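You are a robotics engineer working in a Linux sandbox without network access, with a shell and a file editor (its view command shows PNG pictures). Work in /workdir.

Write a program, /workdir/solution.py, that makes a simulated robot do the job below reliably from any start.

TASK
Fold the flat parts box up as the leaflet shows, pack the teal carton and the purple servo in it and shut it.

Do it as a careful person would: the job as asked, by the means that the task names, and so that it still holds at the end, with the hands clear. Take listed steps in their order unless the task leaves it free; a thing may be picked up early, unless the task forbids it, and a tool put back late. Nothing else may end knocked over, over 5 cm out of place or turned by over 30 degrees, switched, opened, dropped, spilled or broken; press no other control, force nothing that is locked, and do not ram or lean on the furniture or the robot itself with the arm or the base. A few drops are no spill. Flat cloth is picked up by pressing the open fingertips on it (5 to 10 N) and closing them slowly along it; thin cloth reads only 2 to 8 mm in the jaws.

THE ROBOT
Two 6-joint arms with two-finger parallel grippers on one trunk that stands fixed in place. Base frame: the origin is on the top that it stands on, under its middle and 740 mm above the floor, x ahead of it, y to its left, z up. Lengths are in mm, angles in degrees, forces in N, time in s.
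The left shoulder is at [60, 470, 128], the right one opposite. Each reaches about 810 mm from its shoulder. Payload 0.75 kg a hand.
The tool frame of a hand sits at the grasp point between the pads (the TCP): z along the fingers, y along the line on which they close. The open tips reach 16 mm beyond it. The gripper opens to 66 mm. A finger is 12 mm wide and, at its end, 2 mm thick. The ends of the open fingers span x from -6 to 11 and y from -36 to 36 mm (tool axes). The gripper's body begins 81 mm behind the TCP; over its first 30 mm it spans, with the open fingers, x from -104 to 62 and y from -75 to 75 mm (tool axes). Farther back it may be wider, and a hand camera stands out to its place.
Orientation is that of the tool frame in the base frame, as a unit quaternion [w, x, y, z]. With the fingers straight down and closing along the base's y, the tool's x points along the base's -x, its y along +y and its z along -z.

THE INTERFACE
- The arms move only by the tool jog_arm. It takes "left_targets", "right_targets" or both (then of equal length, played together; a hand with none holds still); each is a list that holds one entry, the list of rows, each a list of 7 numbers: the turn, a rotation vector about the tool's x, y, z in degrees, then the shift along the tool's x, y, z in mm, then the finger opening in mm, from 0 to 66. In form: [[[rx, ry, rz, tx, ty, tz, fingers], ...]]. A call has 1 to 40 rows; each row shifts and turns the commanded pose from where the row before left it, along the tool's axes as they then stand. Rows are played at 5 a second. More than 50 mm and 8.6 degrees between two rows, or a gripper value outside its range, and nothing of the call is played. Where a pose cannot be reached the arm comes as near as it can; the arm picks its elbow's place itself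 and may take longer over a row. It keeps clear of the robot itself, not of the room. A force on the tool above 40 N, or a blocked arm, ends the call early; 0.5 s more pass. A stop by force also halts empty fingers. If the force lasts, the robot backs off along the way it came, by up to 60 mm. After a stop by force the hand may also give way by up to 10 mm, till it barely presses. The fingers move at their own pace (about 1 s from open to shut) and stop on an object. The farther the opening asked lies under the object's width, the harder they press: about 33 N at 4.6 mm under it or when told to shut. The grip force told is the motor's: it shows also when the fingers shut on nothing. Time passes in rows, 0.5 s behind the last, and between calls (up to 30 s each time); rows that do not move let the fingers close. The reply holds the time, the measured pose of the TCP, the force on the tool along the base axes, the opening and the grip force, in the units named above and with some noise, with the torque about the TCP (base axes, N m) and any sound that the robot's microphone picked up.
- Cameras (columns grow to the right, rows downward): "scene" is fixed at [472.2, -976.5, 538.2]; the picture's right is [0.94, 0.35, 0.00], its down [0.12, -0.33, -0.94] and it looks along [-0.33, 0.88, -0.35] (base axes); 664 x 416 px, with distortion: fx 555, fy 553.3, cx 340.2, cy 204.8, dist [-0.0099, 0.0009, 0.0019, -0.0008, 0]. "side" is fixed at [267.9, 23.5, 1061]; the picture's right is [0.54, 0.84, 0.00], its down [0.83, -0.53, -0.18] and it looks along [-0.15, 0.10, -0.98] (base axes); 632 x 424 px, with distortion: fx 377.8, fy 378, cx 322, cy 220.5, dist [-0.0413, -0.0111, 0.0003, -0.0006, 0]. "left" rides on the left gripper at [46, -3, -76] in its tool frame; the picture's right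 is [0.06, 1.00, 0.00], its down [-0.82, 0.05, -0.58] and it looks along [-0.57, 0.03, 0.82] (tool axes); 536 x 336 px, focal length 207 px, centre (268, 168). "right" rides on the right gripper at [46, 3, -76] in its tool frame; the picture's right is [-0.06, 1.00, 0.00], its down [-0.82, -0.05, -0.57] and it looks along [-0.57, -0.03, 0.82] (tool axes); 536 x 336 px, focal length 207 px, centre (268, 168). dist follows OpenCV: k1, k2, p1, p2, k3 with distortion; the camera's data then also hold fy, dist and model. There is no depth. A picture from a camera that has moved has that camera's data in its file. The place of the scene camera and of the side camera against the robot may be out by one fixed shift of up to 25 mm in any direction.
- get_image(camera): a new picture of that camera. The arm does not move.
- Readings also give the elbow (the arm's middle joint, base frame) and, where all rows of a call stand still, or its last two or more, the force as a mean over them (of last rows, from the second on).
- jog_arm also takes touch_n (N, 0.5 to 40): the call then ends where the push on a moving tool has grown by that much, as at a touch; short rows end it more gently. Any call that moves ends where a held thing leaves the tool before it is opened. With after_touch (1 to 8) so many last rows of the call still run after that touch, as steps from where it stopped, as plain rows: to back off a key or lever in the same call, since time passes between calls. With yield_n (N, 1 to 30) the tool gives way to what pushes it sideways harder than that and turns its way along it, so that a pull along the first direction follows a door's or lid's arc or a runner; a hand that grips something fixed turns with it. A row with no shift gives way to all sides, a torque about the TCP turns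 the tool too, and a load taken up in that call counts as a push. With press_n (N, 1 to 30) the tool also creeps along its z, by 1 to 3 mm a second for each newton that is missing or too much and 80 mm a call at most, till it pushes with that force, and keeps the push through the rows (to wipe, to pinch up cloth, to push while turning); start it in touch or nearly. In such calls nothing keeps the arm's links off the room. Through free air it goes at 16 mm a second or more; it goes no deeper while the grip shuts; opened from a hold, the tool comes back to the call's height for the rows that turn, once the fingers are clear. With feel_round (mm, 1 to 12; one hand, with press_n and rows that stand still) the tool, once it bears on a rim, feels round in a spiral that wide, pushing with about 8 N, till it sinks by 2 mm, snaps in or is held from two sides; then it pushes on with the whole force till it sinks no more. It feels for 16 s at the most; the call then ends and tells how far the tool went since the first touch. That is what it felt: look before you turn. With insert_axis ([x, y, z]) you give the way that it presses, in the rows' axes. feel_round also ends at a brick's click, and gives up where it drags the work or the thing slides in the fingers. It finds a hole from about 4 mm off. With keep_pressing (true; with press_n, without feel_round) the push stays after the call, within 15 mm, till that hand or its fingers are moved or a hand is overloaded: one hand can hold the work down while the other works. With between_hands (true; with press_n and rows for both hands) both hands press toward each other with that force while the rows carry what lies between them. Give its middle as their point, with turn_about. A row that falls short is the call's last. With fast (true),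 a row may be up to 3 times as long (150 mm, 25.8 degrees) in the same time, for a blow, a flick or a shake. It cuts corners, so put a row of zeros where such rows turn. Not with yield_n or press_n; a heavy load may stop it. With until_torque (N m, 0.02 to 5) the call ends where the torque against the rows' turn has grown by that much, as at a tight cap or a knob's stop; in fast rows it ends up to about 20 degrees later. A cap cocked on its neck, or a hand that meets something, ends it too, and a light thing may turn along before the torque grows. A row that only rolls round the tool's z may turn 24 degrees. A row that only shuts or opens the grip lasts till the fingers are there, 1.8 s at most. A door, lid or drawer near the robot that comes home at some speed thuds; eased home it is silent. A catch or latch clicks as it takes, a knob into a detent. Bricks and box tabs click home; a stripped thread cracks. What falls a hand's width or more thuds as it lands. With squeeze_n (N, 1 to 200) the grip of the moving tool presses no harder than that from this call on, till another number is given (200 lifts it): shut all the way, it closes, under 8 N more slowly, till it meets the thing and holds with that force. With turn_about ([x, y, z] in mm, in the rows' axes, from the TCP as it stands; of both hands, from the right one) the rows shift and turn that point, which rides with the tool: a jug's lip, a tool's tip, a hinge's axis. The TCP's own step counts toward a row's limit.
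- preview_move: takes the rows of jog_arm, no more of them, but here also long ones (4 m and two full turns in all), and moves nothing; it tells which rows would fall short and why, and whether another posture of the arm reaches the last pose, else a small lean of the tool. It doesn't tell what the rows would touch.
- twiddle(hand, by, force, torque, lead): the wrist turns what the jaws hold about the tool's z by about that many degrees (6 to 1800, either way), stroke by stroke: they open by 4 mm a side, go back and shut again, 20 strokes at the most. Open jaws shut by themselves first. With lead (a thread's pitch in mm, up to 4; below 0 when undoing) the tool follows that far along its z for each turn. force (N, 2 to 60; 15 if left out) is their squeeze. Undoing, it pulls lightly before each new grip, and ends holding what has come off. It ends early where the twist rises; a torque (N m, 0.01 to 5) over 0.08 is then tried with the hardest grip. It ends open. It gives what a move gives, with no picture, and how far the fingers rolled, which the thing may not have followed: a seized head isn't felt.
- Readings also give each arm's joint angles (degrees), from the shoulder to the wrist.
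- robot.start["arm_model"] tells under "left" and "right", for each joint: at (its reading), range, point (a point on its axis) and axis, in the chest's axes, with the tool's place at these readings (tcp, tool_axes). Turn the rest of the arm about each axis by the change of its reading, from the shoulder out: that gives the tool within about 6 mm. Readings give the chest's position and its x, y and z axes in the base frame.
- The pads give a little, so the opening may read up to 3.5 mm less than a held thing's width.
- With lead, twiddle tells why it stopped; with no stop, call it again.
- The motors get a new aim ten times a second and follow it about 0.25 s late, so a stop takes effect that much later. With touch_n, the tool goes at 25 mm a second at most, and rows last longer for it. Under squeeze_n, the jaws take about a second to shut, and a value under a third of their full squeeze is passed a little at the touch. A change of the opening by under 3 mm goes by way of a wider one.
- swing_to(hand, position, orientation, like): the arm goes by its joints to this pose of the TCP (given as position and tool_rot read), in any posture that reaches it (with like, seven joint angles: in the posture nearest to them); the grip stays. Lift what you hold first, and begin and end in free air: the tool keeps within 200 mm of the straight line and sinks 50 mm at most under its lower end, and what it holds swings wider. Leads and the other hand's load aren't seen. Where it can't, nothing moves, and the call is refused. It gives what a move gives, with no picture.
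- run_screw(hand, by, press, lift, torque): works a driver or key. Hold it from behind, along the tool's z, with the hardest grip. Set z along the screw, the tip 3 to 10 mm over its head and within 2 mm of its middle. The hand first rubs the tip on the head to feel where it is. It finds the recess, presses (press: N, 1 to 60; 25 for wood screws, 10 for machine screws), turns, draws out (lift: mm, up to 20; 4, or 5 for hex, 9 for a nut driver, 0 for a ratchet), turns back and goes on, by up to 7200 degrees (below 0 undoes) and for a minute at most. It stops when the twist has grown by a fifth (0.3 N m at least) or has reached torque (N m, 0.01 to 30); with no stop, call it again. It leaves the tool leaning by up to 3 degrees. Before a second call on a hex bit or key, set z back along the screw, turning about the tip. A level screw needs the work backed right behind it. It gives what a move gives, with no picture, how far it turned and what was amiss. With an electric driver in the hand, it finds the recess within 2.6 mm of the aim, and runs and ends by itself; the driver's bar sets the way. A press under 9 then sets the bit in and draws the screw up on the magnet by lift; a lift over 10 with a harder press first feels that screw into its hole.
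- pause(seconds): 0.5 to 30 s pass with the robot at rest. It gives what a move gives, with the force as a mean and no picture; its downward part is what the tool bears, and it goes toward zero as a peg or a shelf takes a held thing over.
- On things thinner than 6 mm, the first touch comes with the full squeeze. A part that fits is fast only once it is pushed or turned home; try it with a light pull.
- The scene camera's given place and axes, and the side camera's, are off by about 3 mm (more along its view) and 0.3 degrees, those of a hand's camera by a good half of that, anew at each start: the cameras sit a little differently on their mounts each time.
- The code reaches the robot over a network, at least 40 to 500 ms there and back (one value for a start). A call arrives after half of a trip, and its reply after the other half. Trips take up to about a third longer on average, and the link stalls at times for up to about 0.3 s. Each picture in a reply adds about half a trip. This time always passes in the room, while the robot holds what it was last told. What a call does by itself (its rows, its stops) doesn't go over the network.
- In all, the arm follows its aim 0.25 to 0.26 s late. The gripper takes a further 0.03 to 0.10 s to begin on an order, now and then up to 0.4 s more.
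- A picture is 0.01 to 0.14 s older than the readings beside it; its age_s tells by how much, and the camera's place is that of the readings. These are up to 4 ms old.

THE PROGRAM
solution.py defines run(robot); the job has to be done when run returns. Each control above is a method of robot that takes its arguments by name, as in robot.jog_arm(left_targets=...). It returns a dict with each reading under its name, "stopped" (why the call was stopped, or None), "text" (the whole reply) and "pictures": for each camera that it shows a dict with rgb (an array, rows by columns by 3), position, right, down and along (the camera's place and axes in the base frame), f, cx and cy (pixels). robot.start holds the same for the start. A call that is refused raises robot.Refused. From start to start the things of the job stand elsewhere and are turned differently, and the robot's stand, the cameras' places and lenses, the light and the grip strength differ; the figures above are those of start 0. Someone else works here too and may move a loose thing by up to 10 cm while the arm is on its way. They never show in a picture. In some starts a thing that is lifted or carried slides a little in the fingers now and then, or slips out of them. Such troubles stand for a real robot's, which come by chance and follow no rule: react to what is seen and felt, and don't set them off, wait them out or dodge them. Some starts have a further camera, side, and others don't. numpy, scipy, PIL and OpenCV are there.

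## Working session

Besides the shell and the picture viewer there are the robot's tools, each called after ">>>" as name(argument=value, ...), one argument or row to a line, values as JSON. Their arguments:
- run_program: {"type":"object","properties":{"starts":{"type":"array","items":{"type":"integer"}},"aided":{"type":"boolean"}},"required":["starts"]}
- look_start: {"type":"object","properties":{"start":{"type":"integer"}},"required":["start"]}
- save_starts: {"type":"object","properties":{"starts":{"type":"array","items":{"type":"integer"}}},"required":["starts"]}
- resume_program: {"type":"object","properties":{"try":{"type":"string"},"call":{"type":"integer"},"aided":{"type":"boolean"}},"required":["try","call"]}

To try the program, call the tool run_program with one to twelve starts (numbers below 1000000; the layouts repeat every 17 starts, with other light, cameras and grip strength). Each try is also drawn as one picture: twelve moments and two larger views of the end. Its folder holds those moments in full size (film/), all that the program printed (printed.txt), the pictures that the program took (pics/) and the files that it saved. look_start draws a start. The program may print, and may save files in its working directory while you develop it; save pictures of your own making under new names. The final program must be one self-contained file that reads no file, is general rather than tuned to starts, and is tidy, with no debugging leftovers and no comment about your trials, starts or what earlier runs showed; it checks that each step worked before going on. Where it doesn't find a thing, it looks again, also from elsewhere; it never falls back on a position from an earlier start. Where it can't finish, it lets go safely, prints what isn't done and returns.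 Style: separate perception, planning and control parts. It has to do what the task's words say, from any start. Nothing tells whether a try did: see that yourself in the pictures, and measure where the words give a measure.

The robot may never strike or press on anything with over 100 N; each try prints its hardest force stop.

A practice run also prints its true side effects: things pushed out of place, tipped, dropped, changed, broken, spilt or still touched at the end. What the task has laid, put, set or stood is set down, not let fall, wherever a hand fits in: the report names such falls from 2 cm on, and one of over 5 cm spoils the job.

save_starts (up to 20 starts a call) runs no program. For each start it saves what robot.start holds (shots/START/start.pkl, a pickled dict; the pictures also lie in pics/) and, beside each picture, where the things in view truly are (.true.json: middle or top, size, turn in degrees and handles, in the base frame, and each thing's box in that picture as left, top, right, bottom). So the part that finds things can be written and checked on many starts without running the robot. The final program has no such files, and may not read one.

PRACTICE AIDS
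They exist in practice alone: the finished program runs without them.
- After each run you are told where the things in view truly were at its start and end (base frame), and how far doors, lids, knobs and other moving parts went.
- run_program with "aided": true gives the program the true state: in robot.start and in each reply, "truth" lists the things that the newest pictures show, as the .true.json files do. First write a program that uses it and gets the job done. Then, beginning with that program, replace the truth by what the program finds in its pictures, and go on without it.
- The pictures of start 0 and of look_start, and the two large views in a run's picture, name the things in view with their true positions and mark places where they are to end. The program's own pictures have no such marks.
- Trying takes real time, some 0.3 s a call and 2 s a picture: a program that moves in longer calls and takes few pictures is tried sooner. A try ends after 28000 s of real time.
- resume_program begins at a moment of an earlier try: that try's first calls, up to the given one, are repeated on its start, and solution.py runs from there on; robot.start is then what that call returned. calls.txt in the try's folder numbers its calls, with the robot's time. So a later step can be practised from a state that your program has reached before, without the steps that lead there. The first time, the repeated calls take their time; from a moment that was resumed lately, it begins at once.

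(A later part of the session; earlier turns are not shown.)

>>> run_program(
  starts=[153,154,155,156,157,158,159,160,161,162,163,164],
)

```text
start 153: the program ran to its end; ended at 820 s after 504 calls; force stops 2, the hardest at 47 N; side effects: none; picture: runs/096_start153/film.png
truly, at the start (base frame, mm): flat parts box middle [27.0, 209.0, 2.0], turned -16.0 degrees; teal carton middle [113.0, -177.0, 8.0], turned -47.0 degrees; flat parts box inside top [28.0, 210.0, 3.0], turned -16.0 degrees; purple servo middle [115.0, -29.0, 10.0], turned -61.0 degrees; flat parts box right lid wing middle [192.0, 391.0, 2.0], turned to 0.0 degrees (shut 90.0, open 0.0); flat parts box lid flap middle [113.0, 514.0, 2.0], turned to 0.0 degrees (shut 90.0, open 0.0); flat parts box right back ear middle [172.0, 280.0, 2.0], turned to 0.0 degrees (shut 90.0, open 0.0); flat parts box lid middle [86.0, 417.0, 2.0], turned to 0.0 degrees (shut 90.0, open 0.0); flat parts box back wall middle [57.0, 315.0, 2.0], turned to -0.0 degrees (shut 90.0, open 0.0)
truly, at the end (base frame, mm): flat parts box middle [158.0, -11.0, 2.0], turned 0.0 degrees; teal carton middle [121.0, -28.0, 11.0], turned -179.0 degrees; flat parts box inside top [158.0, -9.0, 3.0], turned 0.0 degrees; purple servo middle [207.0, -28.0, 13.0], turned 178.0 degrees; flat parts box wall top middle [158.0, -89.0, 60.0], turned to 81.7 degrees (shut 90.0, open 0.0); flat parts box front wall middle [158.0, -92.0, 31.0], turned to 89.6 degrees (shut 90.0, open 0.0); flat parts box inner wall middle [158.0, -85.0, 32.0], turned to 97.5 degrees (shut 90.0, open 0.0); flat parts box lid flap middle [158.0, -81.0, 33.0], turned to 87.1 degrees (shut 90.0, open 0.0); flat parts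 box right front ear middle [219.0, -89.0, 30.0], turned to 89.6 degrees (shut 90.0, open 0.0); flat parts box left front ear middle [95.0, -89.0, 31.0], turned to 89.6 degrees (shut 90.0, open 0.0); flat parts box lid middle [158.0, -3.0, 59.0], turned to 92.8 degrees (shut 90.0, open 0.0); flat parts box back wall middle [158.0, 72.0, 31.0], turned to 87.9 degrees (shut 90.0, open 0.0); flat parts box right lid wing middle [241.0, -7.0, 37.0], turned to 100.9 degrees (shut 90.0, open 0.0); flat parts box right back ear middle [219.0, 68.0, 30.0], turned to 89.5 degrees (shut 90.0, open 0.0); flat parts box left lid wing middle [74.0, -6.0, 36.0], turned to 98.4 degrees (shut 90.0, open 0.0); flat parts box left back ear middle [96.0, 68.0, 31.0], turned to 89.5 degrees (shut 90.0, open 0.0)
truly, parts that move: flat parts box right lid wing turns from 90 (shut) to 0 (open) degrees: 0 at the start, 0 to 172 on the way, 100.9 at the end; flat parts box lid flap turns from 90 (shut) to 0 (open) degrees: 0 at the start, -21.5 to 112.8 on the way, 87.1 at the end; flat parts box right back ear turns from 90 (shut) to 0 (open) degrees: 0 at the start, -77.6 to 159.1 on the way, 89.5 at the end; flat parts box lid turns from 90 (shut) to 0 (open) degrees: 0 at the start, -0.7 to 94.8 on the way, 92.8 at the end; flat parts box back wall turns from 90 (shut) to 0 (open) degrees: -0 at the start, -3.5 to 90.5 on the way, 87.9 at the end; flat parts box right side turns from 90 (shut) to 0 (open) degrees: -0 at the start, -0 to 160.8 on the way, 91.2 at the end; flat parts box right front ear turns from 90 (shut) to 0 (open) degrees: -0 at the start, -77.7 to 151.8 on the way, 89.6 at the end; flat parts box front wall turns from 90 (shut) to 0 (open) degrees: -0 at the start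, -0 to 90.5 on the way, 89.6 at the end
   7 s  done: find the box and the two items
  37 s  done: clear the work place
 231 s  done: fold the sides up
 267 s  done: turn the back ears in
 330 s  done: turn the front ears in
 371 s  done: raise the front wall
 386 s  done: square the sides
 432 s  done: click the inner wall home
 478 s  done: crease the back wall
 523 s  done: raise the lid
 633 s  done: fold the lid's wings
 692 s  done: pack the carton and the servo
 740 s  done: fold the lid's flap
 762 s  done: lower the lid
 788 s  done: tuck the flap in
 820 s  done: shut the lid

start 154: the program ran to its end; ended at 943 s after 572 calls; force stops 6, the hardest at 48 N; side effects: none; picture: runs/096_start154/film.png
truly, at the start (base frame, mm): flat parts box middle [151.0, -194.0, 2.0], turned 153.0 degrees; teal carton middle [103.0, 222.0, 8.0], turned -6.0 degrees; flat parts box inside top [150.0, -195.0, 3.0], turned 153.0 degrees; purple servo middle [8.0, 257.0, 10.0], turned 93.0 degrees; box leaflet middle [451.0, -183.0, 133.0], turned -107.0 degrees; flat parts box left front ear middle [307.0, -153.0, 2.0], turned to -0.0 degrees (shut 90.0, open 0.0); flat parts box left side middle [258.0, -249.0, 2.0], turned to 0.0 degrees (shut 90.0, open 0.0); flat parts box inner wall middle [231.0, -38.0, 2.0], turned to -0.0 degrees (shut 90.0, open 0.0); flat parts box wall top middle [216.0, -66.0, 2.0], turned to -0.0 degrees (shut 90.0, open 0.0); flat parts box front wall middle [201.0, -95.0, 2.0], turned to -0.0 degrees (shut 90.0, open 0.0); red t-shirt middle [337.0, 297.0, 40.0]; flat parts box left back ear middle [209.0, -344.0, 2.0], turned to 0.0 degrees (shut 90.0, open 0.0); white basket middle [325.0, 315.0,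 30.0], turned -90.0 degrees; flat parts box right front ear middle [93.0, -43.0, 2.0], turned to -0.0 degrees (shut 90.0, open 0.0); flat parts box back wall middle [100.0, -292.0, 2.0], turned to -0.0 degrees (shut 90.0, open 0.0); flat parts box left lid wing middle [148.0, -439.0, 2.0], turned to 0.0 degrees (shut 90.0, open 0.0)
truly, at the end (base frame, mm): flat parts box middle [179.0, -2.0, 2.0], turned 180.0 degrees; teal carton middle [145.0, 11.0, 11.0], turned -1.0 degrees; flat parts box inside top [179.0, -4.0, 3.0], turned 180.0 degrees; purple servo middle [235.0, 10.0, 13.0], turned -179.0 degrees; flat parts box wall top middle [179.0, 76.0, 60.0], turned to 82.1 degrees (shut 90.0, open 0.0); flat parts box lid flap middle [179.0, 67.0, 59.0], turned to 93.1 degrees (shut 90.0, open 0.0); flat parts box front wall middle [179.0, 80.0, 31.0], turned to 89.6 degrees (shut 90.0, open 0.0); flat parts box inner wall middle [179.0, 72.0, 32.0], turned to 97.1 degrees (shut 90.0, open 0.0); flat parts box right front ear middle [116.0, 76.0, 31.0], turned to 89.6 degrees (shut 90.0, open 0.0); flat parts box left front ear middle [240.0, 76.0, 30.0], turned to 89.6 degrees (shut 90.0, open 0.0); flat parts box lid middle [179.0, -11.0, 71.0], turned to 83.9 degrees (shut 90.0, open 0.0); flat parts box back wall middle [179.0, -85.0, 31.0], turned to 87.2 degrees (shut 90.0, open 0.0); flat parts box right back ear middle [116.0, -81.0, 31.0], turned to 89.4 degrees (shut 90.0, open 0.0); flat parts box left back ear middle [240.0, -81.0, 30.0], turned to 89.5 degrees (shut 90.0, open 0.0); flat parts box right lid wing middle [96.0, -4.0, 50.0], turned to 100.2 degrees (shut 90.0, open 0.0); flat parts box left lid wing middle [262.0, -4.0, 50.0], turned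 to 99.1 degrees (shut 90.0, open 0.0)
truly, parts that move: flat parts box left front ear turns from 90 (shut) to 0 (open) degrees: -0 at the start, -78.9 to 158.7 on the way, 89.6 at the end; flat parts box left side turns from 90 (shut) to 0 (open) degrees: 0 at the start, 0 to 161.6 on the way, 91.1 at the end; flat parts box inner wall turns from 90 (shut) to 0 (open) degrees: -0 at the start, -0 to 109 on the way, 97.1 at the end; flat parts box wall top turns from 90 (shut) to 0 (open) degrees: -0 at the start, -0 to 97.1 on the way, 82.1 at the end; flat parts box front wall turns from 90 (shut) to 0 (open) degrees: -0 at the start, -0.1 to 90.5 on the way, 89.6 at the end; flat parts box left back ear turns from 90 (shut) to 0 (open) degrees: 0 at the start, -78.9 to 165.9 on the way, 89.5 at the end; flat parts box right front ear turns from 90 (shut) to 0 (open) degrees: -0 at the start, -71.3 to 154.6 on the way, 89.6 at the end; flat parts box back wall turns from 90 (shut) to 0 (open) degrees: -0 at the start, -2.9 to 90.5 on the way, 87.2 at the end
   7 s  done: find the box and the two items
  13 s  done: clear the work place
 290 s  done: fold the sides up
 330 s  done: turn the back ears in
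 424 s  done: turn the front ears in
 468 s  done: raise the front wall
 484 s  done: square the sides
 532 s  done: click the inner wall home
 578 s  done: crease the back wall
 625 s  done: raise the lid
 741 s  done: fold the lid's wings
 805 s  done: pack the carton and the servo
 853 s  done: fold the lid's flap
 879 s  done: lower the lid
 908 s  done: tuck the flap in
 943 s  done: shut the lid

start 155: the program ran to its end; ended at 812 s after 475 calls; force stops 2, the hardest at 48 N; side effects: none; picture: runs/096_start155/film.png
truly, at the start (base frame, mm): flat parts box middle [117.0, -204.0, 2.0], turned 173.0 degrees; teal carton middle [10.0, 172.0, 8.0], turned -75.0 degrees; flat parts box inside top [117.0, -206.0, 3.0], turned 173.0 degrees; purple servo middle [141.0, 80.0, 10.0], turned -123.0 degrees; flat parts box left front ear middle [249.0, -111.0, 2.0], turned to -0.0 degrees (shut 90.0, open 0.0); flat parts box inner wall middle [137.0, -30.0, 2.0], turned to -0.0 degrees (shut 90.0, open 0.0); flat parts box wall top middle [133.0, -62.0, 2.0], turned to -0.0 degrees (shut 90.0, open 0.0); flat parts box front wall middle [130.0, -94.0, 2.0], turned to -0.0 degrees (shut 90.0, open 0.0); box leaflet middle [462.0, -192.0, 133.0], turned -83.0 degrees; flat parts box left side middle [237.0, -218.0, 2.0], turned to 0.0 degrees (shut 90.0, open 0.0); flat parts box left lid wing middle [200.0, -435.0, 2.0], turned to 0.0 degrees (shut 90.0, open 0.0); flat parts box left back ear middle [224.0, -325.0, 2.0], turned to 0.0 degrees (shut 90.0, open 0.0); red t-shirt middle [337.0, 247.0, 40.0]; white basket middle [325.0, 265.0, 30.0], turned -90.0 degrees; flat parts box right front ear middle [9.0, -83.0, 2.0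], turned to -0.0 degrees (shut 90.0, open 0.0); folded blue t-shirt middle [320.0, -678.0, 31.0], turned -89.0 degrees
truly, at the end (base frame, mm): flat parts box middle [170.0, 18.0, 2.0], turned 178.0 degrees; teal carton middle [138.0, 41.0, 11.0], turned -4.0 degrees; flat parts box inside top [170.0, 16.0, 3.0], turned 178.0 degrees; purple servo middle [214.0, 32.0, 13.0], turned 1.0 degrees; flat parts box wall top middle [173.0, 96.0, 60.0], turned to 83.0 degrees (shut 90.0, open 0.0); flat parts box front wall middle [173.0, 100.0, 31.0], turned to 89.6 degrees (shut 90.0, open 0.0); flat parts box inner wall middle [172.0, 93.0, 32.0], turned to 96.2 degrees (shut 90.0, open 0.0); flat parts box lid flap middle [172.0, 88.0, 33.0], turned to 87.0 degrees (shut 90.0, open 0.0); flat parts box left front ear middle [234.0, 94.0, 30.0], turned to 89.6 degrees (shut 90.0, open 0.0); flat parts box right front ear middle [111.0, 98.0, 30.0], turned to 89.6 degrees (shut 90.0, open 0.0); flat parts box lid middle [170.0, 11.0, 59.0], turned to 92.8 degrees (shut 90.0, open 0.0); flat parts box back wall middle [168.0, -65.0, 31.0], turned to 87.9 degrees (shut 90.0, open 0.0); flat parts box left lid wing middle [253.0, 11.0, 36.0], turned to 99.1 degrees (shut 90.0, open 0.0); flat parts box right lid wing middle [86.0, 17.0, 36.0], turned to 98.0 degrees (shut 90.0, open 0.0); flat parts box right back ear middle [106.0, -59.0, 30.0], turned to 89.5 degrees (shut 90.0, open 0.0); flat parts box left side middle [261.0, 15.0, 31.0], turned to 91.0 degrees (shut 90.0, open 0.0)
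truly, parts that move: flat parts box left front ear turns from 90 (shut) to 0 (open) degrees: -0 at the start, -78.8 to 153.8 on the way, 89.6 at the end; flat parts box inner wall turns from 90 (shut) to 0 (open) degrees: -0 at the start, -0 to 107.1 on the way, 96.2 at the end; flat parts box wall top turns from 90 (shut) to 0 (open) degrees: -0 at the start, -0 to 97.1 on the way, 83 at the end; flat parts box front wall turns from 90 (shut) to 0 (open) degrees: -0 at the start, -0 to 90.9 on the way, 89.6 at the end; flat parts box left side turns from 90 (shut) to 0 (open) degrees: 0 at the start, 0 to 161.2 on the way, 91 at the end; flat parts box left lid wing turns from 90 (shut) to 0 (open) degrees: 0 at the start, -0.5 to 168.5 on the way, 99.1 at the end; flat parts box left back ear turns from 90 (shut) to 0 (open) degrees: 0 at the start, -78.8 to 157.8 on the way, 89.5 at the end; flat parts box right front ear turns from 90 (shut) to 0 (open) degrees: -0 at the start, -47.8 to 154 on the way, 89.6 at the end
   7 s  done: find the box and the two items
  41 s  done: clear the work place
 221 s  done: fold the sides up
 257 s  done: turn the back ears in
 322 s  done: turn the front ears in
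 364 s  done: raise the front wall
 381 s  done: square the sides
 429 s  done: click the inner wall home
 478 s  done: crease the back wall
 524 s  done: raise the lid
 634 s  done: fold the lid's wings
 694 s  done: pack the carton and the servo
 743 s  done: fold the lid's flap
 764 s  done: lower the lid
 793 s  done: tuck the flap in
 812 s  done: shut the lid

start 156: the program ran to its end; ended at 953 s after 530 calls; force stops 2, the hardest at 44 N; side effects: none; picture: runs/096_start156/film.png
truly, at the start (base frame, mm): flat parts box middle [133.0, -195.0, 2.0], turned 160.0 degrees; teal carton middle [143.0, 92.0, 8.0], turned -37.0 degrees; flat parts box inside top [132.0, -196.0, 3.0], turned 160.0 degrees; purple servo middle [19.0, 197.0, 10.0], turned 6.0 degrees; flat parts box left back ear middle [209.0, -337.0, 2.0], turned to 0.0 degrees (shut 90.0, open 0.0); flat parts box left lid wing middle [161.0, -438.0, 2.0], turned to 0.0 degrees (shut 90.0, open 0.0); flat parts box left side middle [246.0, -236.0, 2.0], turned to 0.0 degrees (shut 90.0, open 0.0); box leaflet middle [416.0, -168.0, 133.0], turned -95.0 degrees; flat parts box back wall middle [95.0, -299.0, 2.0], turned to -0.0 degrees (shut 90.0, open 0.0); flat parts box lid middle [59.0, -398.0, 2.0], turned to 0.0 degrees (shut 90.0, open 0.0); white basket middle [325.0, 215.0, 30.0], turned -90.0 degrees; red t-shirt middle [337.0, 197.0, 40.0]; flat parts box left front ear middle [283.0, -135.0, 2.0], turned to -0.0 degrees (shut 90.0, open 0.0); folded blue t-shirt middle [320.0, -728.0, 31.0], turned -89.0 degrees; folded blue t-shirt middle [329.0, -723.0, 10.0], turned -91.0 degrees; flat parts box front wall middle [171.0, -90.0, 2.0], turned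 to -0.0 degrees (shut 90.0, open 0.0)
truly, at the end (base frame, mm): flat parts box middle [174.0, 10.0, 2.0], turned 175.0 degrees; teal carton middle [141.0, 17.0, 11.0], turned -5.0 degrees; flat parts box inside top [174.0, 8.0, 3.0], turned 175.0 degrees; purple servo middle [214.0, 17.0, 13.0], turned 84.0 degrees; flat parts box wall top middle [180.0, 88.0, 60.0], turned to 81.7 degrees (shut 90.0, open 0.0); flat parts box lid flap middle [180.0, 80.0, 40.0], turned to 89.1 degrees (shut 90.0, open 0.0); flat parts box front wall middle [181.0, 91.0, 31.0], turned to 89.6 degrees (shut 90.0, open 0.0); flat parts box inner wall middle [180.0, 84.0, 32.0], turned to 97.5 degrees (shut 90.0, open 0.0); flat parts box right front ear middle [118.0, 93.0, 31.0], turned to 89.6 degrees (shut 90.0, open 0.0); flat parts box left front ear middle [242.0, 83.0, 30.0], turned to 89.6 degrees (shut 90.0, open 0.0); flat parts box lid middle [173.0, 2.0, 62.0], turned to 90.6 degrees (shut 90.0, open 0.0); flat parts box back wall middle [167.0, -73.0, 31.0], turned to 87.7 degrees (shut 90.0, open 0.0); flat parts box right lid wing middle [90.0, 13.0, 40.0], turned to 96.8 degrees (shut 90.0, open 0.0); flat parts box left lid wing middle [258.0, 0.0, 40.0], turned to 96.9 degrees (shut 90.0, open 0.0); flat parts box right back ear middle [105.0, -64.0, 31.0], turned to 89.5 degrees (shut 90.0, open 0.0); flat parts box left back ear middle [229.0, -73.0, 30.0], turned to 89.5 degrees (shut 90.0, open 0.0)
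truly, parts that move: flat parts box left back ear turns from 90 (shut) to 0 (open) degrees: 0 at the start, -78.9 to 162.2 on the way, 89.5 at the end; flat parts box left lid wing turns from 90 (shut) to 0 (open) degrees: 0 at the start, 0 to 170.1 on the way, 96.9 at the end; flat parts box left side turns from 90 (shut) to 0 (open) degrees: 0 at the start, 0 to 161.6 on the way, 91.2 at the end; flat parts box back wall turns from 90 (shut) to 0 (open) degrees: -0 at the start, -3.1 to 90.4 on the way, 87.7 at the end; flat parts box lid turns from 90 (shut) to 0 (open) degrees: 0 at the start, -0.9 to 92.7 on the way, 90.6 at the end; flat parts box left front ear turns from 90 (shut) to 0 (open) degrees: -0 at the start, -78.9 to 156.2 on the way, 89.6 at the end; flat parts box front wall turns from 90 (shut) to 0 (open) degrees: -0 at the start, -0 to 90.9 on the way, 89.6 at the end; flat parts box right side turns from 90 (shut) to 0 (open) degrees: -0 at the start, -0 to 150.1 on the way, 89.1 at the end
   7 s  done: find the box and the two items
  42 s  done: clear the work place
 312 s  done: fold the sides up
 356 s  done: turn the back ears in
 436 s  done: turn the front ears in
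 483 s  done: raise the front wall
 500 s  done: square the sides
 552 s  done: click the inner wall home
 602 s  done: crease the back wall
 651 s  done: raise the lid
 763 s  done: fold the lid's wings
 823 s  done: pack the carton and the servo
 875 s  done: fold the lid's flap
 899 s  done: lower the lid
 933 s  done: tuck the flap in
 952 s  done: shut the lid

start 157: the program ran to its end; ended at 903 s after 438 calls; force stops 0; side effects: none; picture: runs/096_start157/film.png
truly, at the start (base frame, mm): flat parts box middle [182.0, -202.0, 2.0], turned -176.0 degrees; teal carton middle [59.0, 181.0, 8.0], turned -84.0 degrees; flat parts box inside top [182.0, -204.0, 3.0], turned -176.0 degrees; purple servo middle [138.0, 244.0, 10.0], turned -82.0 degrees; box leaflet middle [470.0, -198.0, 133.0], turned -81.0 degrees; flat parts box left back ear middle [310.0, -300.0, 2.0], turned to 0.0 degrees (shut 90.0, open 0.0); flat parts box left front ear middle [294.0, -86.0, 2.0], turned to -0.0 degrees (shut 90.0, open 0.0); red t-shirt middle [337.0, 247.0, 40.0]; flat parts box left side middle [303.0, -193.0, 2.0], turned to 0.0 degrees (shut 90.0, open 0.0); flat parts box left lid wing middle [308.0, -413.0, 2.0], turned to 0.0 degrees (shut 90.0, open 0.0); flat parts box inner wall middle [169.0, -27.0, 2.0], turned to -0.0 degrees (shut 90.0, open 0.0); flat parts box back wall middle [191.0, -312.0, 2.0], turned to -0.0 degrees (shut 90.0, open 0.0); white basket middle [325.0, 265.0, 30.0], turned -90.0 degrees; flat parts box wall top middle [172.0, -59.0, 2.0], turned to -0.0 degrees (shut 90.0, open 0.0); flat parts box front wall middle [174.0, -91.0, 2.0], turned to -0.0 degrees (shut 90.0, open 0.0); flat parts box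 lid middle [198.0, -418.0, 2.0], turned to 0.0 degrees (shut 90.0, open 0.0)
truly, at the end (base frame, mm): flat parts box middle [164.0, 0.0, 2.0], turned 176.0 degrees; teal carton middle [146.0, 15.0, 11.0], turned 0.0 degrees; flat parts box inside top [164.0, -2.0, 3.0], turned 176.0 degrees; purple servo middle [215.0, 10.0, 13.0], turned -5.0 degrees; flat parts box wall top middle [169.0, 78.0, 60.0], turned to 82.6 degrees (shut 90.0, open 0.0); flat parts box lid flap middle [169.0, 70.0, 38.0], turned to 88.5 degrees (shut 90.0, open 0.0); flat parts box front wall middle [169.0, 81.0, 31.0], turned to 89.6 degrees (shut 90.0, open 0.0); flat parts box inner wall middle [169.0, 74.0, 32.0], turned to 96.7 degrees (shut 90.0, open 0.0); flat parts box left front ear middle [231.0, 74.0, 30.0], turned to 89.6 degrees (shut 90.0, open 0.0); flat parts box right front ear middle [107.0, 82.0, 31.0], turned to 89.6 degrees (shut 90.0, open 0.0); flat parts box lid middle [164.0, -7.0, 61.0], turned to 91.2 degrees (shut 90.0, open 0.0); flat parts box back wall middle [159.0, -83.0, 31.0], turned to 87.8 degrees (shut 90.0, open 0.0); flat parts box right back ear middle [97.0, -75.0, 31.0], turned to 89.5 degrees (shut 90.0, open 0.0); flat parts box left lid wing middle [248.0, -9.0, 39.0], turned to 97.7 degrees (shut 90.0, open 0.0); flat parts box right lid wing middle [80.0, 2.0, 39.0], turned to 97.1 degrees (shut 90.0, open 0.0); flat parts box left side middle [255.0, -6.0, 31.0], turned to 90.9 degrees (shut 90.0, open 0.0)
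truly, parts that move: flat parts box left back ear turns from 90 (shut) to 0 (open) degrees: 0 at the start, -78.5 to 155.8 on the way, 89.5 at the end; flat parts box left front ear turns from 90 (shut) to 0 (open) degrees: -0 at the start, -78.5 to 154.4 on the way, 89.6 at the end; flat parts box left side turns from 90 (shut) to 0 (open) degrees: 0 at the start, 0 to 161.1 on the way, 90.9 at the end; flat parts box left lid wing turns from 90 (shut) to 0 (open) degrees: 0 at the start, -0.1 to 170.2 on the way, 97.7 at the end; flat parts box inner wall turns from 90 (shut) to 0 (open) degrees: -0 at the start, -0 to 108.2 on the way, 96.7 at the end; flat parts box back wall turns from 90 (shut) to 0 (open) degrees: -0 at the start, -3 to 90.4 on the way, 87.8 at the end; flat parts box wall top turns from 90 (shut) to 0 (open) degrees: -0 at the start, -0 to 97.3 on the way, 82.6 at the end; flat parts box front wall turns from 90 (shut) to 0 (open) degrees: -0 at the start, -0 to 90.8 on the way, 89.6 at the end
   8 s  done: find the box and the two items
  18 s  done: clear the work place
 220 s  done: fold the sides up
 267 s  done: turn the back ears in
 342 s  done: turn the front ears in
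 393 s  done: raise the front wall
 413 s  done: square the sides
 470 s  done: click the inner wall home
 523 s  done: crease the back wall
 575 s  done: raise the lid
 696 s  done: fold the lid's wings
 763 s  done: pack the carton and the servo
 821 s  done: fold the lid's flap
 848 s  done: lower the lid
 880 s  done: tuck the flap in
 902 s  done: shut the lid

start 158: the program ran to its end; ended at 910 s after 527 calls; force stops 1, the hardest at 49 N; side effects: none; picture: runs/096_start158/film.png
truly, at the start (base frame, mm): flat parts box middle [15.0, 208.0, 2.0], turned 12.0 degrees; teal carton middle [134.0, -162.0, 8.0], turned 127.0 degrees; flat parts box inside top [15.0, 209.0, 3.0], turned 12.0 degrees; purple servo middle [20.0, -163.0, 10.0], turned 43.0 degrees; flat parts box right back ear middle [110.0, 338.0, 2.0], turned to 0.0 degrees (shut 90.0, open 0.0); flat parts box right side middle [133.0, 233.0, 2.0], turned to -0.0 degrees (shut 90.0, open 0.0)
truly, at the end (base frame, mm): flat parts box middle [173.0, 5.0, 2.0], turned 0.0 degrees; teal carton middle [145.0, 0.0, 11.0], turned 0.0 degrees; flat parts box inside top [173.0, 7.0, 3.0], turned 0.0 degrees; purple servo middle [217.0, -2.0, 13.0], turned 2.0 degrees; flat parts box wall top middle [173.0, -73.0, 60.0], turned to 81.2 degrees (shut 90.0, open 0.0); flat parts box front wall middle [173.0, -76.0, 31.0], turned to 89.6 degrees (shut 90.0, open 0.0); flat parts box inner wall middle [173.0, -69.0, 32.0], turned to 98.0 degrees (shut 90.0, open 0.0); flat parts box lid flap middle [173.0, -65.0, 31.0], turned to 86.5 degrees (shut 90.0, open 0.0); flat parts box right front ear middle [235.0, -73.0, 31.0], turned to 89.6 degrees (shut 90.0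, open 0.0); flat parts box left front ear middle [111.0, -73.0, 31.0], turned to 89.6 degrees (shut 90.0, open 0.0); flat parts box lid middle [173.0, 12.0, 58.0], turned to 93.4 degrees (shut 90.0, open 0.0); flat parts box back wall middle [173.0, 88.0, 31.0], turned to 87.9 degrees (shut 90.0, open 0.0); flat parts box left back ear middle [111.0, 84.0, 31.0], turned to 89.5 degrees (shut 90.0, open 0.0); flat parts box right back ear middle [235.0, 84.0, 31.0], turned to 89.7 degrees (shut 90.0, open 0.0); flat parts box right lid wing middle [257.0, 10.0, 35.0], turned to 96.9 degrees (shut 90.0, open 0.0); flat parts box left lid wing middle [90.0, 9.0, 36.0], turned to 100.4 degrees (shut 90.0, open 0.0)
truly, parts that move: flat parts box right back ear turns from 90 (shut) to 0 (open) degrees: 0 at the start, -33.7 to 150.9 on the way, 89.7 at the end; flat parts box right side turns from 90 (shut) to 0 (open) degrees: -0 at the start, -0 to 148.3 on the way, 89.5 at the end; flat parts box right front ear turns from 90 (shut) to 0 (open) degrees: -0 at the start, -28.3 to 152.9 on the way, 89.6 at the end; flat parts box back wall turns from 90 (shut) to 0 (open) degrees: -0 at the start, -3 to 90.4 on the way, 87.9 at the end; flat parts box front wall turns from 90 (shut) to 0 (open) degrees: -0 at the start, -0 to 90.5 on the way, 89.6 at the end; flat parts box wall top turns from 90 (shut) to 0 (open) degrees: -0 at the start, -0 to 97.2 on the way, 81.2 at the end; flat parts box inner wall turns from 90 (shut) to 0 (open) degrees: -0 at the start, -0 to 110.4 on the way, 98 at the end; flat parts box left side turns from 90 (shut) to 0 (open) degrees: 0 at the start, 0 to 153.5 on the way, 89.7 at the end
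   7 s  done: find the box and the two items
  19 s  done: clear the work place
 255 s  done: fold the sides up
 294 s  done: turn the back ears in
 365 s  done: turn the front ears in
 410 s  done: raise the front wall
 427 s  done: square the sides
 475 s  done: click the inner wall home
 524 s  done: crease the back wall
 572 s  done: raise the lid
 685 s  done: fold the lid's wings
 742 s  done: pack the carton and the servo
 840 s  done: fold the lid's flap
 862 s  done: lower the lid
 891 s  done: tuck the flap in
 910 s  done: shut the lid

start 159: the program ran to its end; ended at 976 s after 590 calls; force stops 2, the hardest at 45 N; side effects: none; picture: runs/096_start159/film.png
truly, at the start (base frame, mm): flat parts box middle [23.0, 208.0, 2.0], turned -26.0 degrees; teal carton middle [152.0, -66.0, 8.0], turned 69.0 degrees; flat parts box inside top [23.0, 210.0, 3.0], turned -26.0 degrees; purple servo middle [41.0, -166.0, 10.0], turned -139.0 degrees; flat parts box lid flap middle [159.0, 494.0, 2.0], turned to 0.0 degrees (shut 90.0, open 0.0); flat parts box right lid wing middle [216.0, 359.0, 2.0], turned to 0.0 degrees (shut 90.0, open 0.0); flat parts box lid middle [116.0, 403.0, 2.0], turned to 0.0 degrees (shut 90.0, open 0.0); flat parts box right back ear middle [178.0, 253.0, 2.0], turned to 0.0 degrees (shut 90.0, open 0.0); flat parts box back wall middle [70.0, 308.0, 2.0], turned to -0.0 degrees (shut 90.0, open 0.0)
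truly, at the end (base frame, mm): flat parts box middle [175.0, 12.0, 2.0], turned 2.0 degrees; teal carton middle [144.0, 4.0, 11.0], turned 2.0 degrees; flat parts box inside top [175.0, 14.0, 3.0], turned 2.0 degrees; purple servo middle [214.0, 3.0, 13.0], turned -173.0 degrees; flat parts box wall top middle [178.0, -67.0, 60.0], turned to 81.2 degrees (shut 90.0, open 0.0); flat parts box front wall middle [178.0, -70.0, 31.0], turned to 89.6 degrees (shut 90.0, open 0.0); flat parts box inner wall middle [178.0, -63.0, 32.0], turned to 98.1 degrees (shut 90.0, open 0.0); flat parts box lid flap middle [178.0, -58.0, 33.0], turned to 87.1 degrees (shut 90.0, open 0.0); flat parts box left front ear middle [116.0, -69.0, 31.0], turned to 89.6 degrees (shut 90.0, open 0.0); flat parts box right front ear middle [240.0, -64.0, 31.0], turned to 89.6 degrees (shut 90.0, open 0.0); flat parts box lid middle [175.0, 19.0, 59.0], turned to 92.8 degrees (shut 90.0, open 0.0); flat parts box back wall middle [172.0, 95.0, 31.0], turned to 87.9 degrees (shut 90.0, open 0.0); flat parts box right back ear middle [235.0, 92.0, 31.0], turned to 89.7 degrees (shut 90.0, open 0.0); flat parts box left back ear middle [110.0, 88.0, 31.0], turned to 89.7 degrees (shut 90.0, open 0.0); flat parts box right lid wing middle [259.0, 19.0, 36.0], turned to 96.9 degrees (shut 90.0, open 0.0); flat parts box left side middle [83.0, 9.0, 31.0], turned to 89.4 degrees (shut 90.0, open 0.0)
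truly, parts that move: flat parts box lid flap turns from 90 (shut) to 0 (open) degrees: 0 at the start, -26.7 to 113.2 on the way, 87.1 at the end; flat parts box right lid wing turns from 90 (shut) to 0 (open) degrees: 0 at the start, -1 to 172 on the way, 96.9 at the end; flat parts box lid turns from 90 (shut) to 0 (open) degrees: 0 at the start, -0.7 to 108.8 on the way, 92.8 at the end; flat parts box right back ear turns from 90 (shut) to 0 (open) degrees: 0 at the start, -73.9 to 172 on the way, 89.7 at the end; flat parts box back wall turns from 90 (shut) to 0 (open) degrees: -0 at the start, -4.1 to 92 on the way, 87.9 at the end; flat parts box right front ear turns from 90 (shut) to 0 (open) degrees: -0 at the start, -73.9 to 155.7 on the way, 89.6 at the end; flat parts box inner wall turns from 90 (shut) to 0 (open) degrees: -0 at the start, -0 to 109.9 on the way, 98.1 at the end; flat parts box wall top turns from 90 (shut) to 0 (open) degrees: -0 at the start, -0 to 97 on the way, 81.2 at the end
   7 s  done: find the box and the two items
  41 s  done: clear the work place
 260 s  done: fold the sides up
 298 s  done: turn the back ears in
 361 s  done: turn the front ears in
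 403 s  done: raise the front wall
 418 s  done: square the sides
 464 s  done: click the inner wall home
 512 s  done: crease the back wall
 558 s  done: raise the lid
 661 s  done: fold the lid's wings
 714 s  done: pack the carton and the servo
 761 s  done: fold the lid's flap
 783 s  done: lower the lid
 811 s  done: tuck the flap in
 975 s  done: shut the lid

start 160: the program ran to its end; ended at 1106 s after 573 calls; force stops 5, the hardest at 45 N; side effects: none; picture: runs/096_start160/film.png
truly, at the start (base frame, mm): flat parts box middle [85.0, -233.0, 2.0], turned 165.0 degrees; teal carton middle [14.0, 109.0, 8.0], turned -81.0 degrees; flat parts box inside top [85.0, -234.0, 3.0], turned 165.0 degrees; purple servo middle [157.0, 244.0, 10.0], turned -11.0 degrees; box leaflet middle [411.0, -149.0, 133.0], turned -88.0 degrees; red t-shirt middle [337.0, 247.0, 40.0]; white basket middle [325.0, 265.0, 30.0], turned -90.0 degrees; flat parts box left side middle [202.0, -263.0, 2.0], turned to -0.0 degrees (shut 90.0, open 0.0); flat parts box left front ear middle [229.0, -159.0, 2.0], turned to -0.0 degrees (shut 90.0, open 0.0); flat parts box inner wall middle [129.0, -63.0, 2.0], turned to -0.0 degrees (shut 90.0, open 0.0); flat parts box left back ear middle [175.0, -367.0, 2.0], turned to 0.0 degrees (shut 90.0, open 0.0); flat parts box wall top middle [121.0, -94.0, 2.0], turned to -0.0 degrees (shut 90.0, open 0.0); flat parts box front wall middle [113.0, -125.0, 2.0], turned to -0.0 degrees (shut 90.0, open 0.0); flat parts box left lid wing middle [136.0, -473.0, 2.0], turned to 0.0 degrees (shut 90.0, open 0.0); flat parts box back wall middle [57.0, -340.0, 2.0], turned to -0.0 degrees (shut 90.0, open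 0.0); flat parts box right front ear middle [-4.0, -98.0, 2.0], turned to -0.0 degrees (shut 90.0, open 0.0)
truly, at the end (base frame, mm): flat parts box middle [185.0, 0.0, 2.0], turned 176.0 degrees; teal carton middle [155.0, 14.0, 11.0], turned -6.0 degrees; flat parts box inside top [185.0, -2.0, 3.0], turned 176.0 degrees; purple servo middle [228.0, 11.0, 13.0], turned -3.0 degrees; flat parts box wall top middle [190.0, 78.0, 60.0], turned to 82.5 degrees (shut 90.0, open 0.0); flat parts box lid flap middle [190.0, 70.0, 40.0], turned to 89.2 degrees (shut 90.0, open 0.0); flat parts box front wall middle [190.0, 82.0, 31.0], turned to 89.6 degrees (shut 90.0, open 0.0); flat parts box inner wall middle [190.0, 75.0, 32.0], turned to 96.7 degrees (shut 90.0, open 0.0); flat parts box right front ear middle [128.0, 82.0, 30.0], turned to 89.6 degrees (shut 90.0, open 0.0); flat parts box left front ear middle [252.0, 74.0, 30.0], turned to 89.6 degrees (shut 90.0, open 0.0); flat parts box lid middle [185.0, -7.0, 62.0], turned to 90.4 degrees (shut 90.0, open 0.0); flat parts box back wall middle [180.0, -82.0, 31.0], turned to 87.7 degrees (shut 90.0, open 0.0); flat parts box right back ear middle [118.0, -74.0, 30.0], turned to 89.5 degrees (shut 90.0, open 0.0); flat parts box left back ear middle [241.0, -82.0, 30.0], turned to 89.5 degrees (shut 90.0, open 0.0); flat parts box right lid wing middle [101.0, 2.0, 40.0], turned to 96.6 degrees (shut 90.0, open 0.0); flat parts box left lid wing middle [269.0, -8.0, 40.0], turned to 97.1 degrees (shut 90.0, open 0.0)
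truly, parts that move: flat parts box left side turns from 90 (shut) to 0 (open) degrees: -0 at the start, -0 to 161.8 on the way, 91.1 at the end; flat parts box left front ear turns from 90 (shut) to 0 (open) degrees: -0 at the start, -78.9 to 154.4 on the way, 89.6 at the end; flat parts box inner wall turns from 90 (shut) to 0 (open) degrees: -0 at the start, -0 to 109.7 on the way, 96.7 at the end; flat parts box left back ear turns from 90 (shut) to 0 (open) degrees: 0 at the start, -78.9 to 162.4 on the way, 89.5 at the end; flat parts box wall top turns from 90 (shut) to 0 (open) degrees: -0 at the start, -0 to 97.3 on the way, 82.5 at the end; flat parts box front wall turns from 90 (shut) to 0 (open) degrees: -0 at the start, -0 to 90.8 on the way, 89.6 at the end; flat parts box left lid wing turns from 90 (shut) to 0 (open) degrees: 0 at the start, 0 to 170.3 on the way, 97.1 at the end; flat parts box back wall turns from 90 (shut) to 0 (open) degrees: -0 at the start, -3.5 to 90.7 on the way, 87.7 at the end
   7 s  done: find the box and the two items
  45 s  done: clear the work place
 342 s  done: fold the sides up
 385 s  done: turn the back ears in
 466 s  done: turn the front ears in
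 515 s  done: raise the front wall
 534 s  done: square the sides
 587 s  done: click the inner wall home
 640 s  done: crease the back wall
 690 s  done: raise the lid
 900 s  done: fold the lid's wings
 968 s  done: pack the carton and the servo
1023 s  done: fold the lid's flap
1051 s  done: lower the lid
1083 s  done: tuck the flap in
1105 s  done: shut the lid

start 161: the program ran to its end; ended at 999 s after 672 calls; force stops 3, the hardest at 44 N; side effects: none; picture: runs/096_start161/film.png
truly, at the start (base frame, mm): flat parts box middle [158.0, -139.0, 2.0], turned 165.0 degrees; teal carton middle [1.0, 168.0, 8.0], turned 103.0 degrees; flat parts box inside top [158.0, -140.0, 3.0], turned 165.0 degrees; purple servo middle [161.0, 150.0, 10.0], turned -47.0 degrees; red t-shirt middle [337.0, 247.0, 40.0]; box leaflet middle [460.0, -190.0, 133.0], turned -84.0 degrees; white basket middle [325.0, 265.0, 30.0], turned -90.0 degrees; flat parts box left side middle [275.0, -169.0, 2.0], turned to 0.0 degrees (shut 90.0, open 0.0); flat parts box left front ear middle [302.0, -65.0, 2.0], turned to -0.0 degrees (shut 90.0, open 0.0); flat parts box left back ear middle [248.0, -273.0, 2.0], turned to 0.0 degrees (shut 90.0, open 0.0); flat parts box front wall middle [186.0, -32.0, 2.0], turned to -0.0 degrees (shut 90.0, open 0.0); flat parts box inner wall middle [202.0, 31.0, 2.0], turned to -0.0 degrees (shut 90.0, open 0.0); flat parts box wall top middle [194.0, 0.0, 2.0], turned to -0.0 degrees (shut 90.0, open 0.0); flat parts box back wall middle [130.0, -246.0, 2.0], turned to -0.0 degrees (shut 90.0, open 0.0); flat parts box left lid wing middle [209.0, -379.0, 2.0], turned to 0.0 degrees (shut 90.0, open 0.0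); flat parts box right side middle [41.0, -109.0, 2.0], turned to -0.0 degrees (shut 90.0, open 0.0)
truly, at the end (base frame, mm): flat parts box middle [175.0, 16.0, 2.0], turned 175.0 degrees; teal carton middle [143.0, 36.0, 11.0], turned 174.0 degrees; flat parts box inside top [175.0, 14.0, 3.0], turned 175.0 degrees; purple servo middle [222.0, 33.0, 13.0], turned -7.0 degrees; flat parts box wall top middle [181.0, 94.0, 60.0], turned to 81.8 degrees (shut 90.0, open 0.0); flat parts box front wall middle [181.0, 98.0, 31.0], turned to 89.6 degrees (shut 90.0, open 0.0); flat parts box lid flap middle [181.0, 86.0, 35.0], turned to 87.6 degrees (shut 90.0, open 0.0); flat parts box inner wall middle [181.0, 90.0, 32.0], turned to 97.4 degrees (shut 90.0, open 0.0); flat parts box right front ear middle [120.0, 99.0, 30.0], turned to 89.6 degrees (shut 90.0, open 0.0); flat parts box left front ear middle [243.0, 89.0, 30.0], turned to 89.6 degrees (shut 90.0, open 0.0); flat parts box lid middle [174.0, 9.0, 59.0], turned to 92.2 degrees (shut 90.0, open 0.0); flat parts box back wall middle [168.0, -66.0, 31.0], turned to 87.8 degrees (shut 90.0, open 0.0); flat parts box right lid wing middle [91.0, 19.0, 37.0], turned to 97.2 degrees (shut 90.0, open 0.0); flat parts box left back ear middle [230.0, -67.0, 30.0], turned to 89.5 degrees (shut 90.0, open 0.0); flat parts box right back ear middle [108.0, -57.0, 30.0], turned to 89.5 degrees (shut 90.0, open 0.0); flat parts box left lid wing middle [259.0, 6.0, 37.0], turned to 95.2 degrees (shut 90.0, open 0.0)
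truly, parts that move: flat parts box left side turns from 90 (shut) to 0 (open) degrees: 0 at the start, 0 to 160.9 on the way, 91.2 at the end; flat parts box left front ear turns from 90 (shut) to 0 (open) degrees: -0 at the start, -77.8 to 150.3 on the way, 89.6 at the end; flat parts box left back ear turns from 90 (shut) to 0 (open) degrees: 0 at the start, -77.7 to 160.9 on the way, 89.5 at the end; flat parts box front wall turns from 90 (shut) to 0 (open) degrees: -0 at the start, -0.1 to 90.9 on the way, 89.6 at the end; flat parts box inner wall turns from 90 (shut) to 0 (open) degrees: -0 at the start, -0 to 110.3 on the way, 97.4 at the end; flat parts box wall top turns from 90 (shut) to 0 (open) degrees: -0 at the start, -0 to 97 on the way, 81.8 at the end; flat parts box back wall turns from 90 (shut) to 0 (open) degrees: -0 at the start, -2.4 to 90.5 on the way, 87.8 at the end; flat parts box left lid wing turns from 90 (shut) to 0 (open) degrees: 0 at the start, 0 to 168.6 on the way, 95.2 at the end
   7 s  done: find the box and the two items
  19 s  done: clear the work place
 413 s  done: fold the sides up
 448 s  done: turn the back ears in
 527 s  done: turn the front ears in
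 568 s  done: raise the front wall
 583 s  done: square the sides
 640 s  done: click the inner wall home
 683 s  done: crease the back wall
 728 s  done: raise the lid
 831 s  done: fold the lid's wings
 886 s  done: pack the carton and the servo
 933 s  done: fold the lid's flap
 955 s  done: lower the lid
 981 s  done: tuck the flap in
 999 s  done: shut the lid

start 162: the program ran to its end; ended at 967 s after 537 calls; force stops 1, the hardest at 40 N; side effects: none; picture: runs/096_start162/film.png
truly, at the start (base frame, mm): flat parts box middle [96.0, -182.0, 2.0], turned 155.0 degrees; teal carton middle [53.0, 169.0, 8.0], turned -158.0 degrees; flat parts box inside top [95.0, -184.0, 3.0], turned 155.0 degrees; purple servo middle [104.0, 89.0, 10.0], turned 180.0 degrees; flat parts box left back ear middle [159.0, -331.0, 2.0], turned to 0.0 degrees (shut 90.0, open 0.0); box leaflet middle [445.0, -191.0, 133.0], turned -86.0 degrees; flat parts box left side middle [205.0, -234.0, 2.0], turned to -0.0 degrees (shut 90.0, open 0.0); flat parts box left lid wing middle [101.0, -428.0, 2.0], turned to 0.0 degrees (shut 90.0, open 0.0); flat parts box left front ear middle [251.0, -137.0, 2.0], turned to -0.0 degrees (shut 90.0, open 0.0); white basket middle [325.0, 215.0, 30.0], turned -90.0 degrees; red t-shirt middle [337.0, 197.0, 40.0]; flat parts box back wall middle [48.0, -283.0, 2.0], turned to -0.0 degrees (shut 90.0, open 0.0); flat parts box lid middle [3.0, -378.0, 2.0], turned to -0.0 degrees (shut 90.0, open 0.0); flat parts box front wall middle [143.0, -82.0, 2.0], turned to -0.0 degrees (shut 90.0, open 0.0); flat parts box wall top middle [157.0, -53.0, 2.0], turned to -0.0 degrees (shut 90.0, open 0.0); folded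 blue t-shirt middle [320.0, -728.0, 31.0], turned -89.0 degrees
truly, at the end (base frame, mm): flat parts box middle [146.0, 14.0, 2.0], turned 173.0 degrees; teal carton middle [117.0, 34.0, 11.0], turned -8.0 degrees; flat parts box inside top [146.0, 12.0, 3.0], turned 173.0 degrees; purple servo middle [191.0, 16.0, 13.0], turned 175.0 degrees; flat parts box wall top middle [155.0, 92.0, 60.0], turned to 81.8 degrees (shut 90.0, open 0.0); flat parts box front wall middle [155.0, 95.0, 31.0], turned to 89.6 degrees (shut 90.0, open 0.0); flat parts box inner wall middle [154.0, 88.0, 32.0], turned to 97.4 degrees (shut 90.0, open 0.0); flat parts box right front ear middle [93.0, 99.0, 31.0], turned to 89.6 degrees (shut 90.0, open 0.0); flat parts box left front ear middle [216.0, 84.0, 31.0], turned to 89.6 degrees (shut 90.0, open 0.0); flat parts box lid middle [145.0, 7.0, 57.0], turned to 94.1 degrees (shut 90.0, open 0.0); flat parts box right lid wing middle [61.0, 19.0, 34.0], turned to 96.7 degrees (shut 90.0, open 0.0); flat parts box right side middle [55.0, 24.0, 31.0], turned to 89.7 degrees (shut 90.0, open 0.0); flat parts box left lid wing middle [228.0, 0.0, 35.0], turned to 98.9 degrees (shut 90.0, open 0.0); flat parts box left side middle [237.0, 3.0, 31.0], turned to 89.7 degrees (shut 90.0, open 0.0); flat parts box back wall middle [136.0, -69.0, 31.0], turned to 88.0 degrees (shut 90.0, open 0.0); flat parts box left back ear middle [199.0, -71.0, 31.0], turned to 89.5 degrees (shut 90.0, open 0.0)
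truly, parts that move: flat parts box left back ear turns from 90 (shut) to 0 (open) degrees: 0 at the start, -28.1 to 153.5 on the way, 89.5 at the end; flat parts box left side turns from 90 (shut) to 0 (open) degrees: -0 at the start, -0 to 148.1 on the way, 89.7 at the end; flat parts box left lid wing turns from 90 (shut) to 0 (open) degrees: 0 at the start, 0 to 168.8 on the way, 98.9 at the end; flat parts box left front ear turns from 90 (shut) to 0 (open) degrees: -0 at the start, -27.9 to 161 on the way, 89.6 at the end; flat parts box back wall turns from 90 (shut) to 0 (open) degrees: -0 at the start, -3.5 to 90.4 on the way, 88 at the end; flat parts box lid turns from 90 (shut) to 0 (open) degrees: -0 at the start, -1 to 94.6 on the way, 94.1 at the end; flat parts box front wall turns from 90 (shut) to 0 (open) degrees: -0 at the start, -0 to 90.5 on the way, 89.6 at the end; flat parts box wall top turns from 90 (shut) to 0 (open) degrees: -0 at the start, -0 to 97 on the way, 81.8 at the end
   7 s  done: find the box and the two items
  50 s  done: clear the work place
 316 s  done: fold the sides up
 357 s  done: turn the back ears in
 423 s  done: turn the front ears in
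 469 s  done: raise the front wall
 487 s  done: square the sides
 541 s  done: click the inner wall home
 590 s  done: crease the back wall
 639 s  done: raise the lid
 753 s  done: fold the lid's wings
 822 s  done: pack the carton and the servo
 874 s  done: fold the lid's flap
 898 s  done: lower the lid
 928 s  done: tuck the flap in
 966 s  done: shut the lid

start 163: the program ran to its end; ended at 833 s after 501 calls; force stops 2, the hardest at 43 N; side effects: none; picture: runs/096_start163/film.png
truly, at the start (base frame, mm): flat parts box middle [100.0, -156.0, 2.0], turned -177.0 degrees; teal carton middle [80.0, 210.0, 8.0], turned -31.0 degrees; flat parts box inside top [100.0, -157.0, 3.0], turned -177.0 degrees; purple servo middle [123.0, 84.0, 10.0], turned -149.0 degrees; box leaflet middle [481.0, -187.0, 133.0], turned -102.0 degrees; red t-shirt middle [337.0, 247.0, 40.0]; flat parts box left side middle [221.0, -150.0, 2.0], turned to 0.0 degrees (shut 90.0, open 0.0); flat parts box left back ear middle [225.0, -258.0, 2.0], turned to 0.0 degrees (shut 90.0, open 0.0); white basket middle [325.0, 265.0, 30.0], turned -90.0 degrees; flat parts box left front ear middle [216.0, -43.0, 2.0], turned to -0.0 degrees (shut 90.0, open 0.0); flat parts box left lid wing middle [219.0, -370.0, 2.0], turned to 0.0 degrees (shut 90.0, open 0.0); flat parts box back wall middle [105.0, -266.0, 2.0], turned to -0.0 degrees (shut 90.0, open 0.0); flat parts box front wall middle [95.0, -45.0, 2.0], turned to -0.0 degrees (shut 90.0, open 0.0); flat parts box wall top middle [94.0, -12.0, 2.0], turned to -0.0 degrees (shut 90.0, open 0.0); flat parts box inner wall middle [92.0, 19.0, 2.0], turned to -0.0 degrees (shut 90.0, open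 0.0); flat parts box lid middle [110.0, -372.0, 2.0], turned to 0.0 degrees (shut 90.0, open 0.0)
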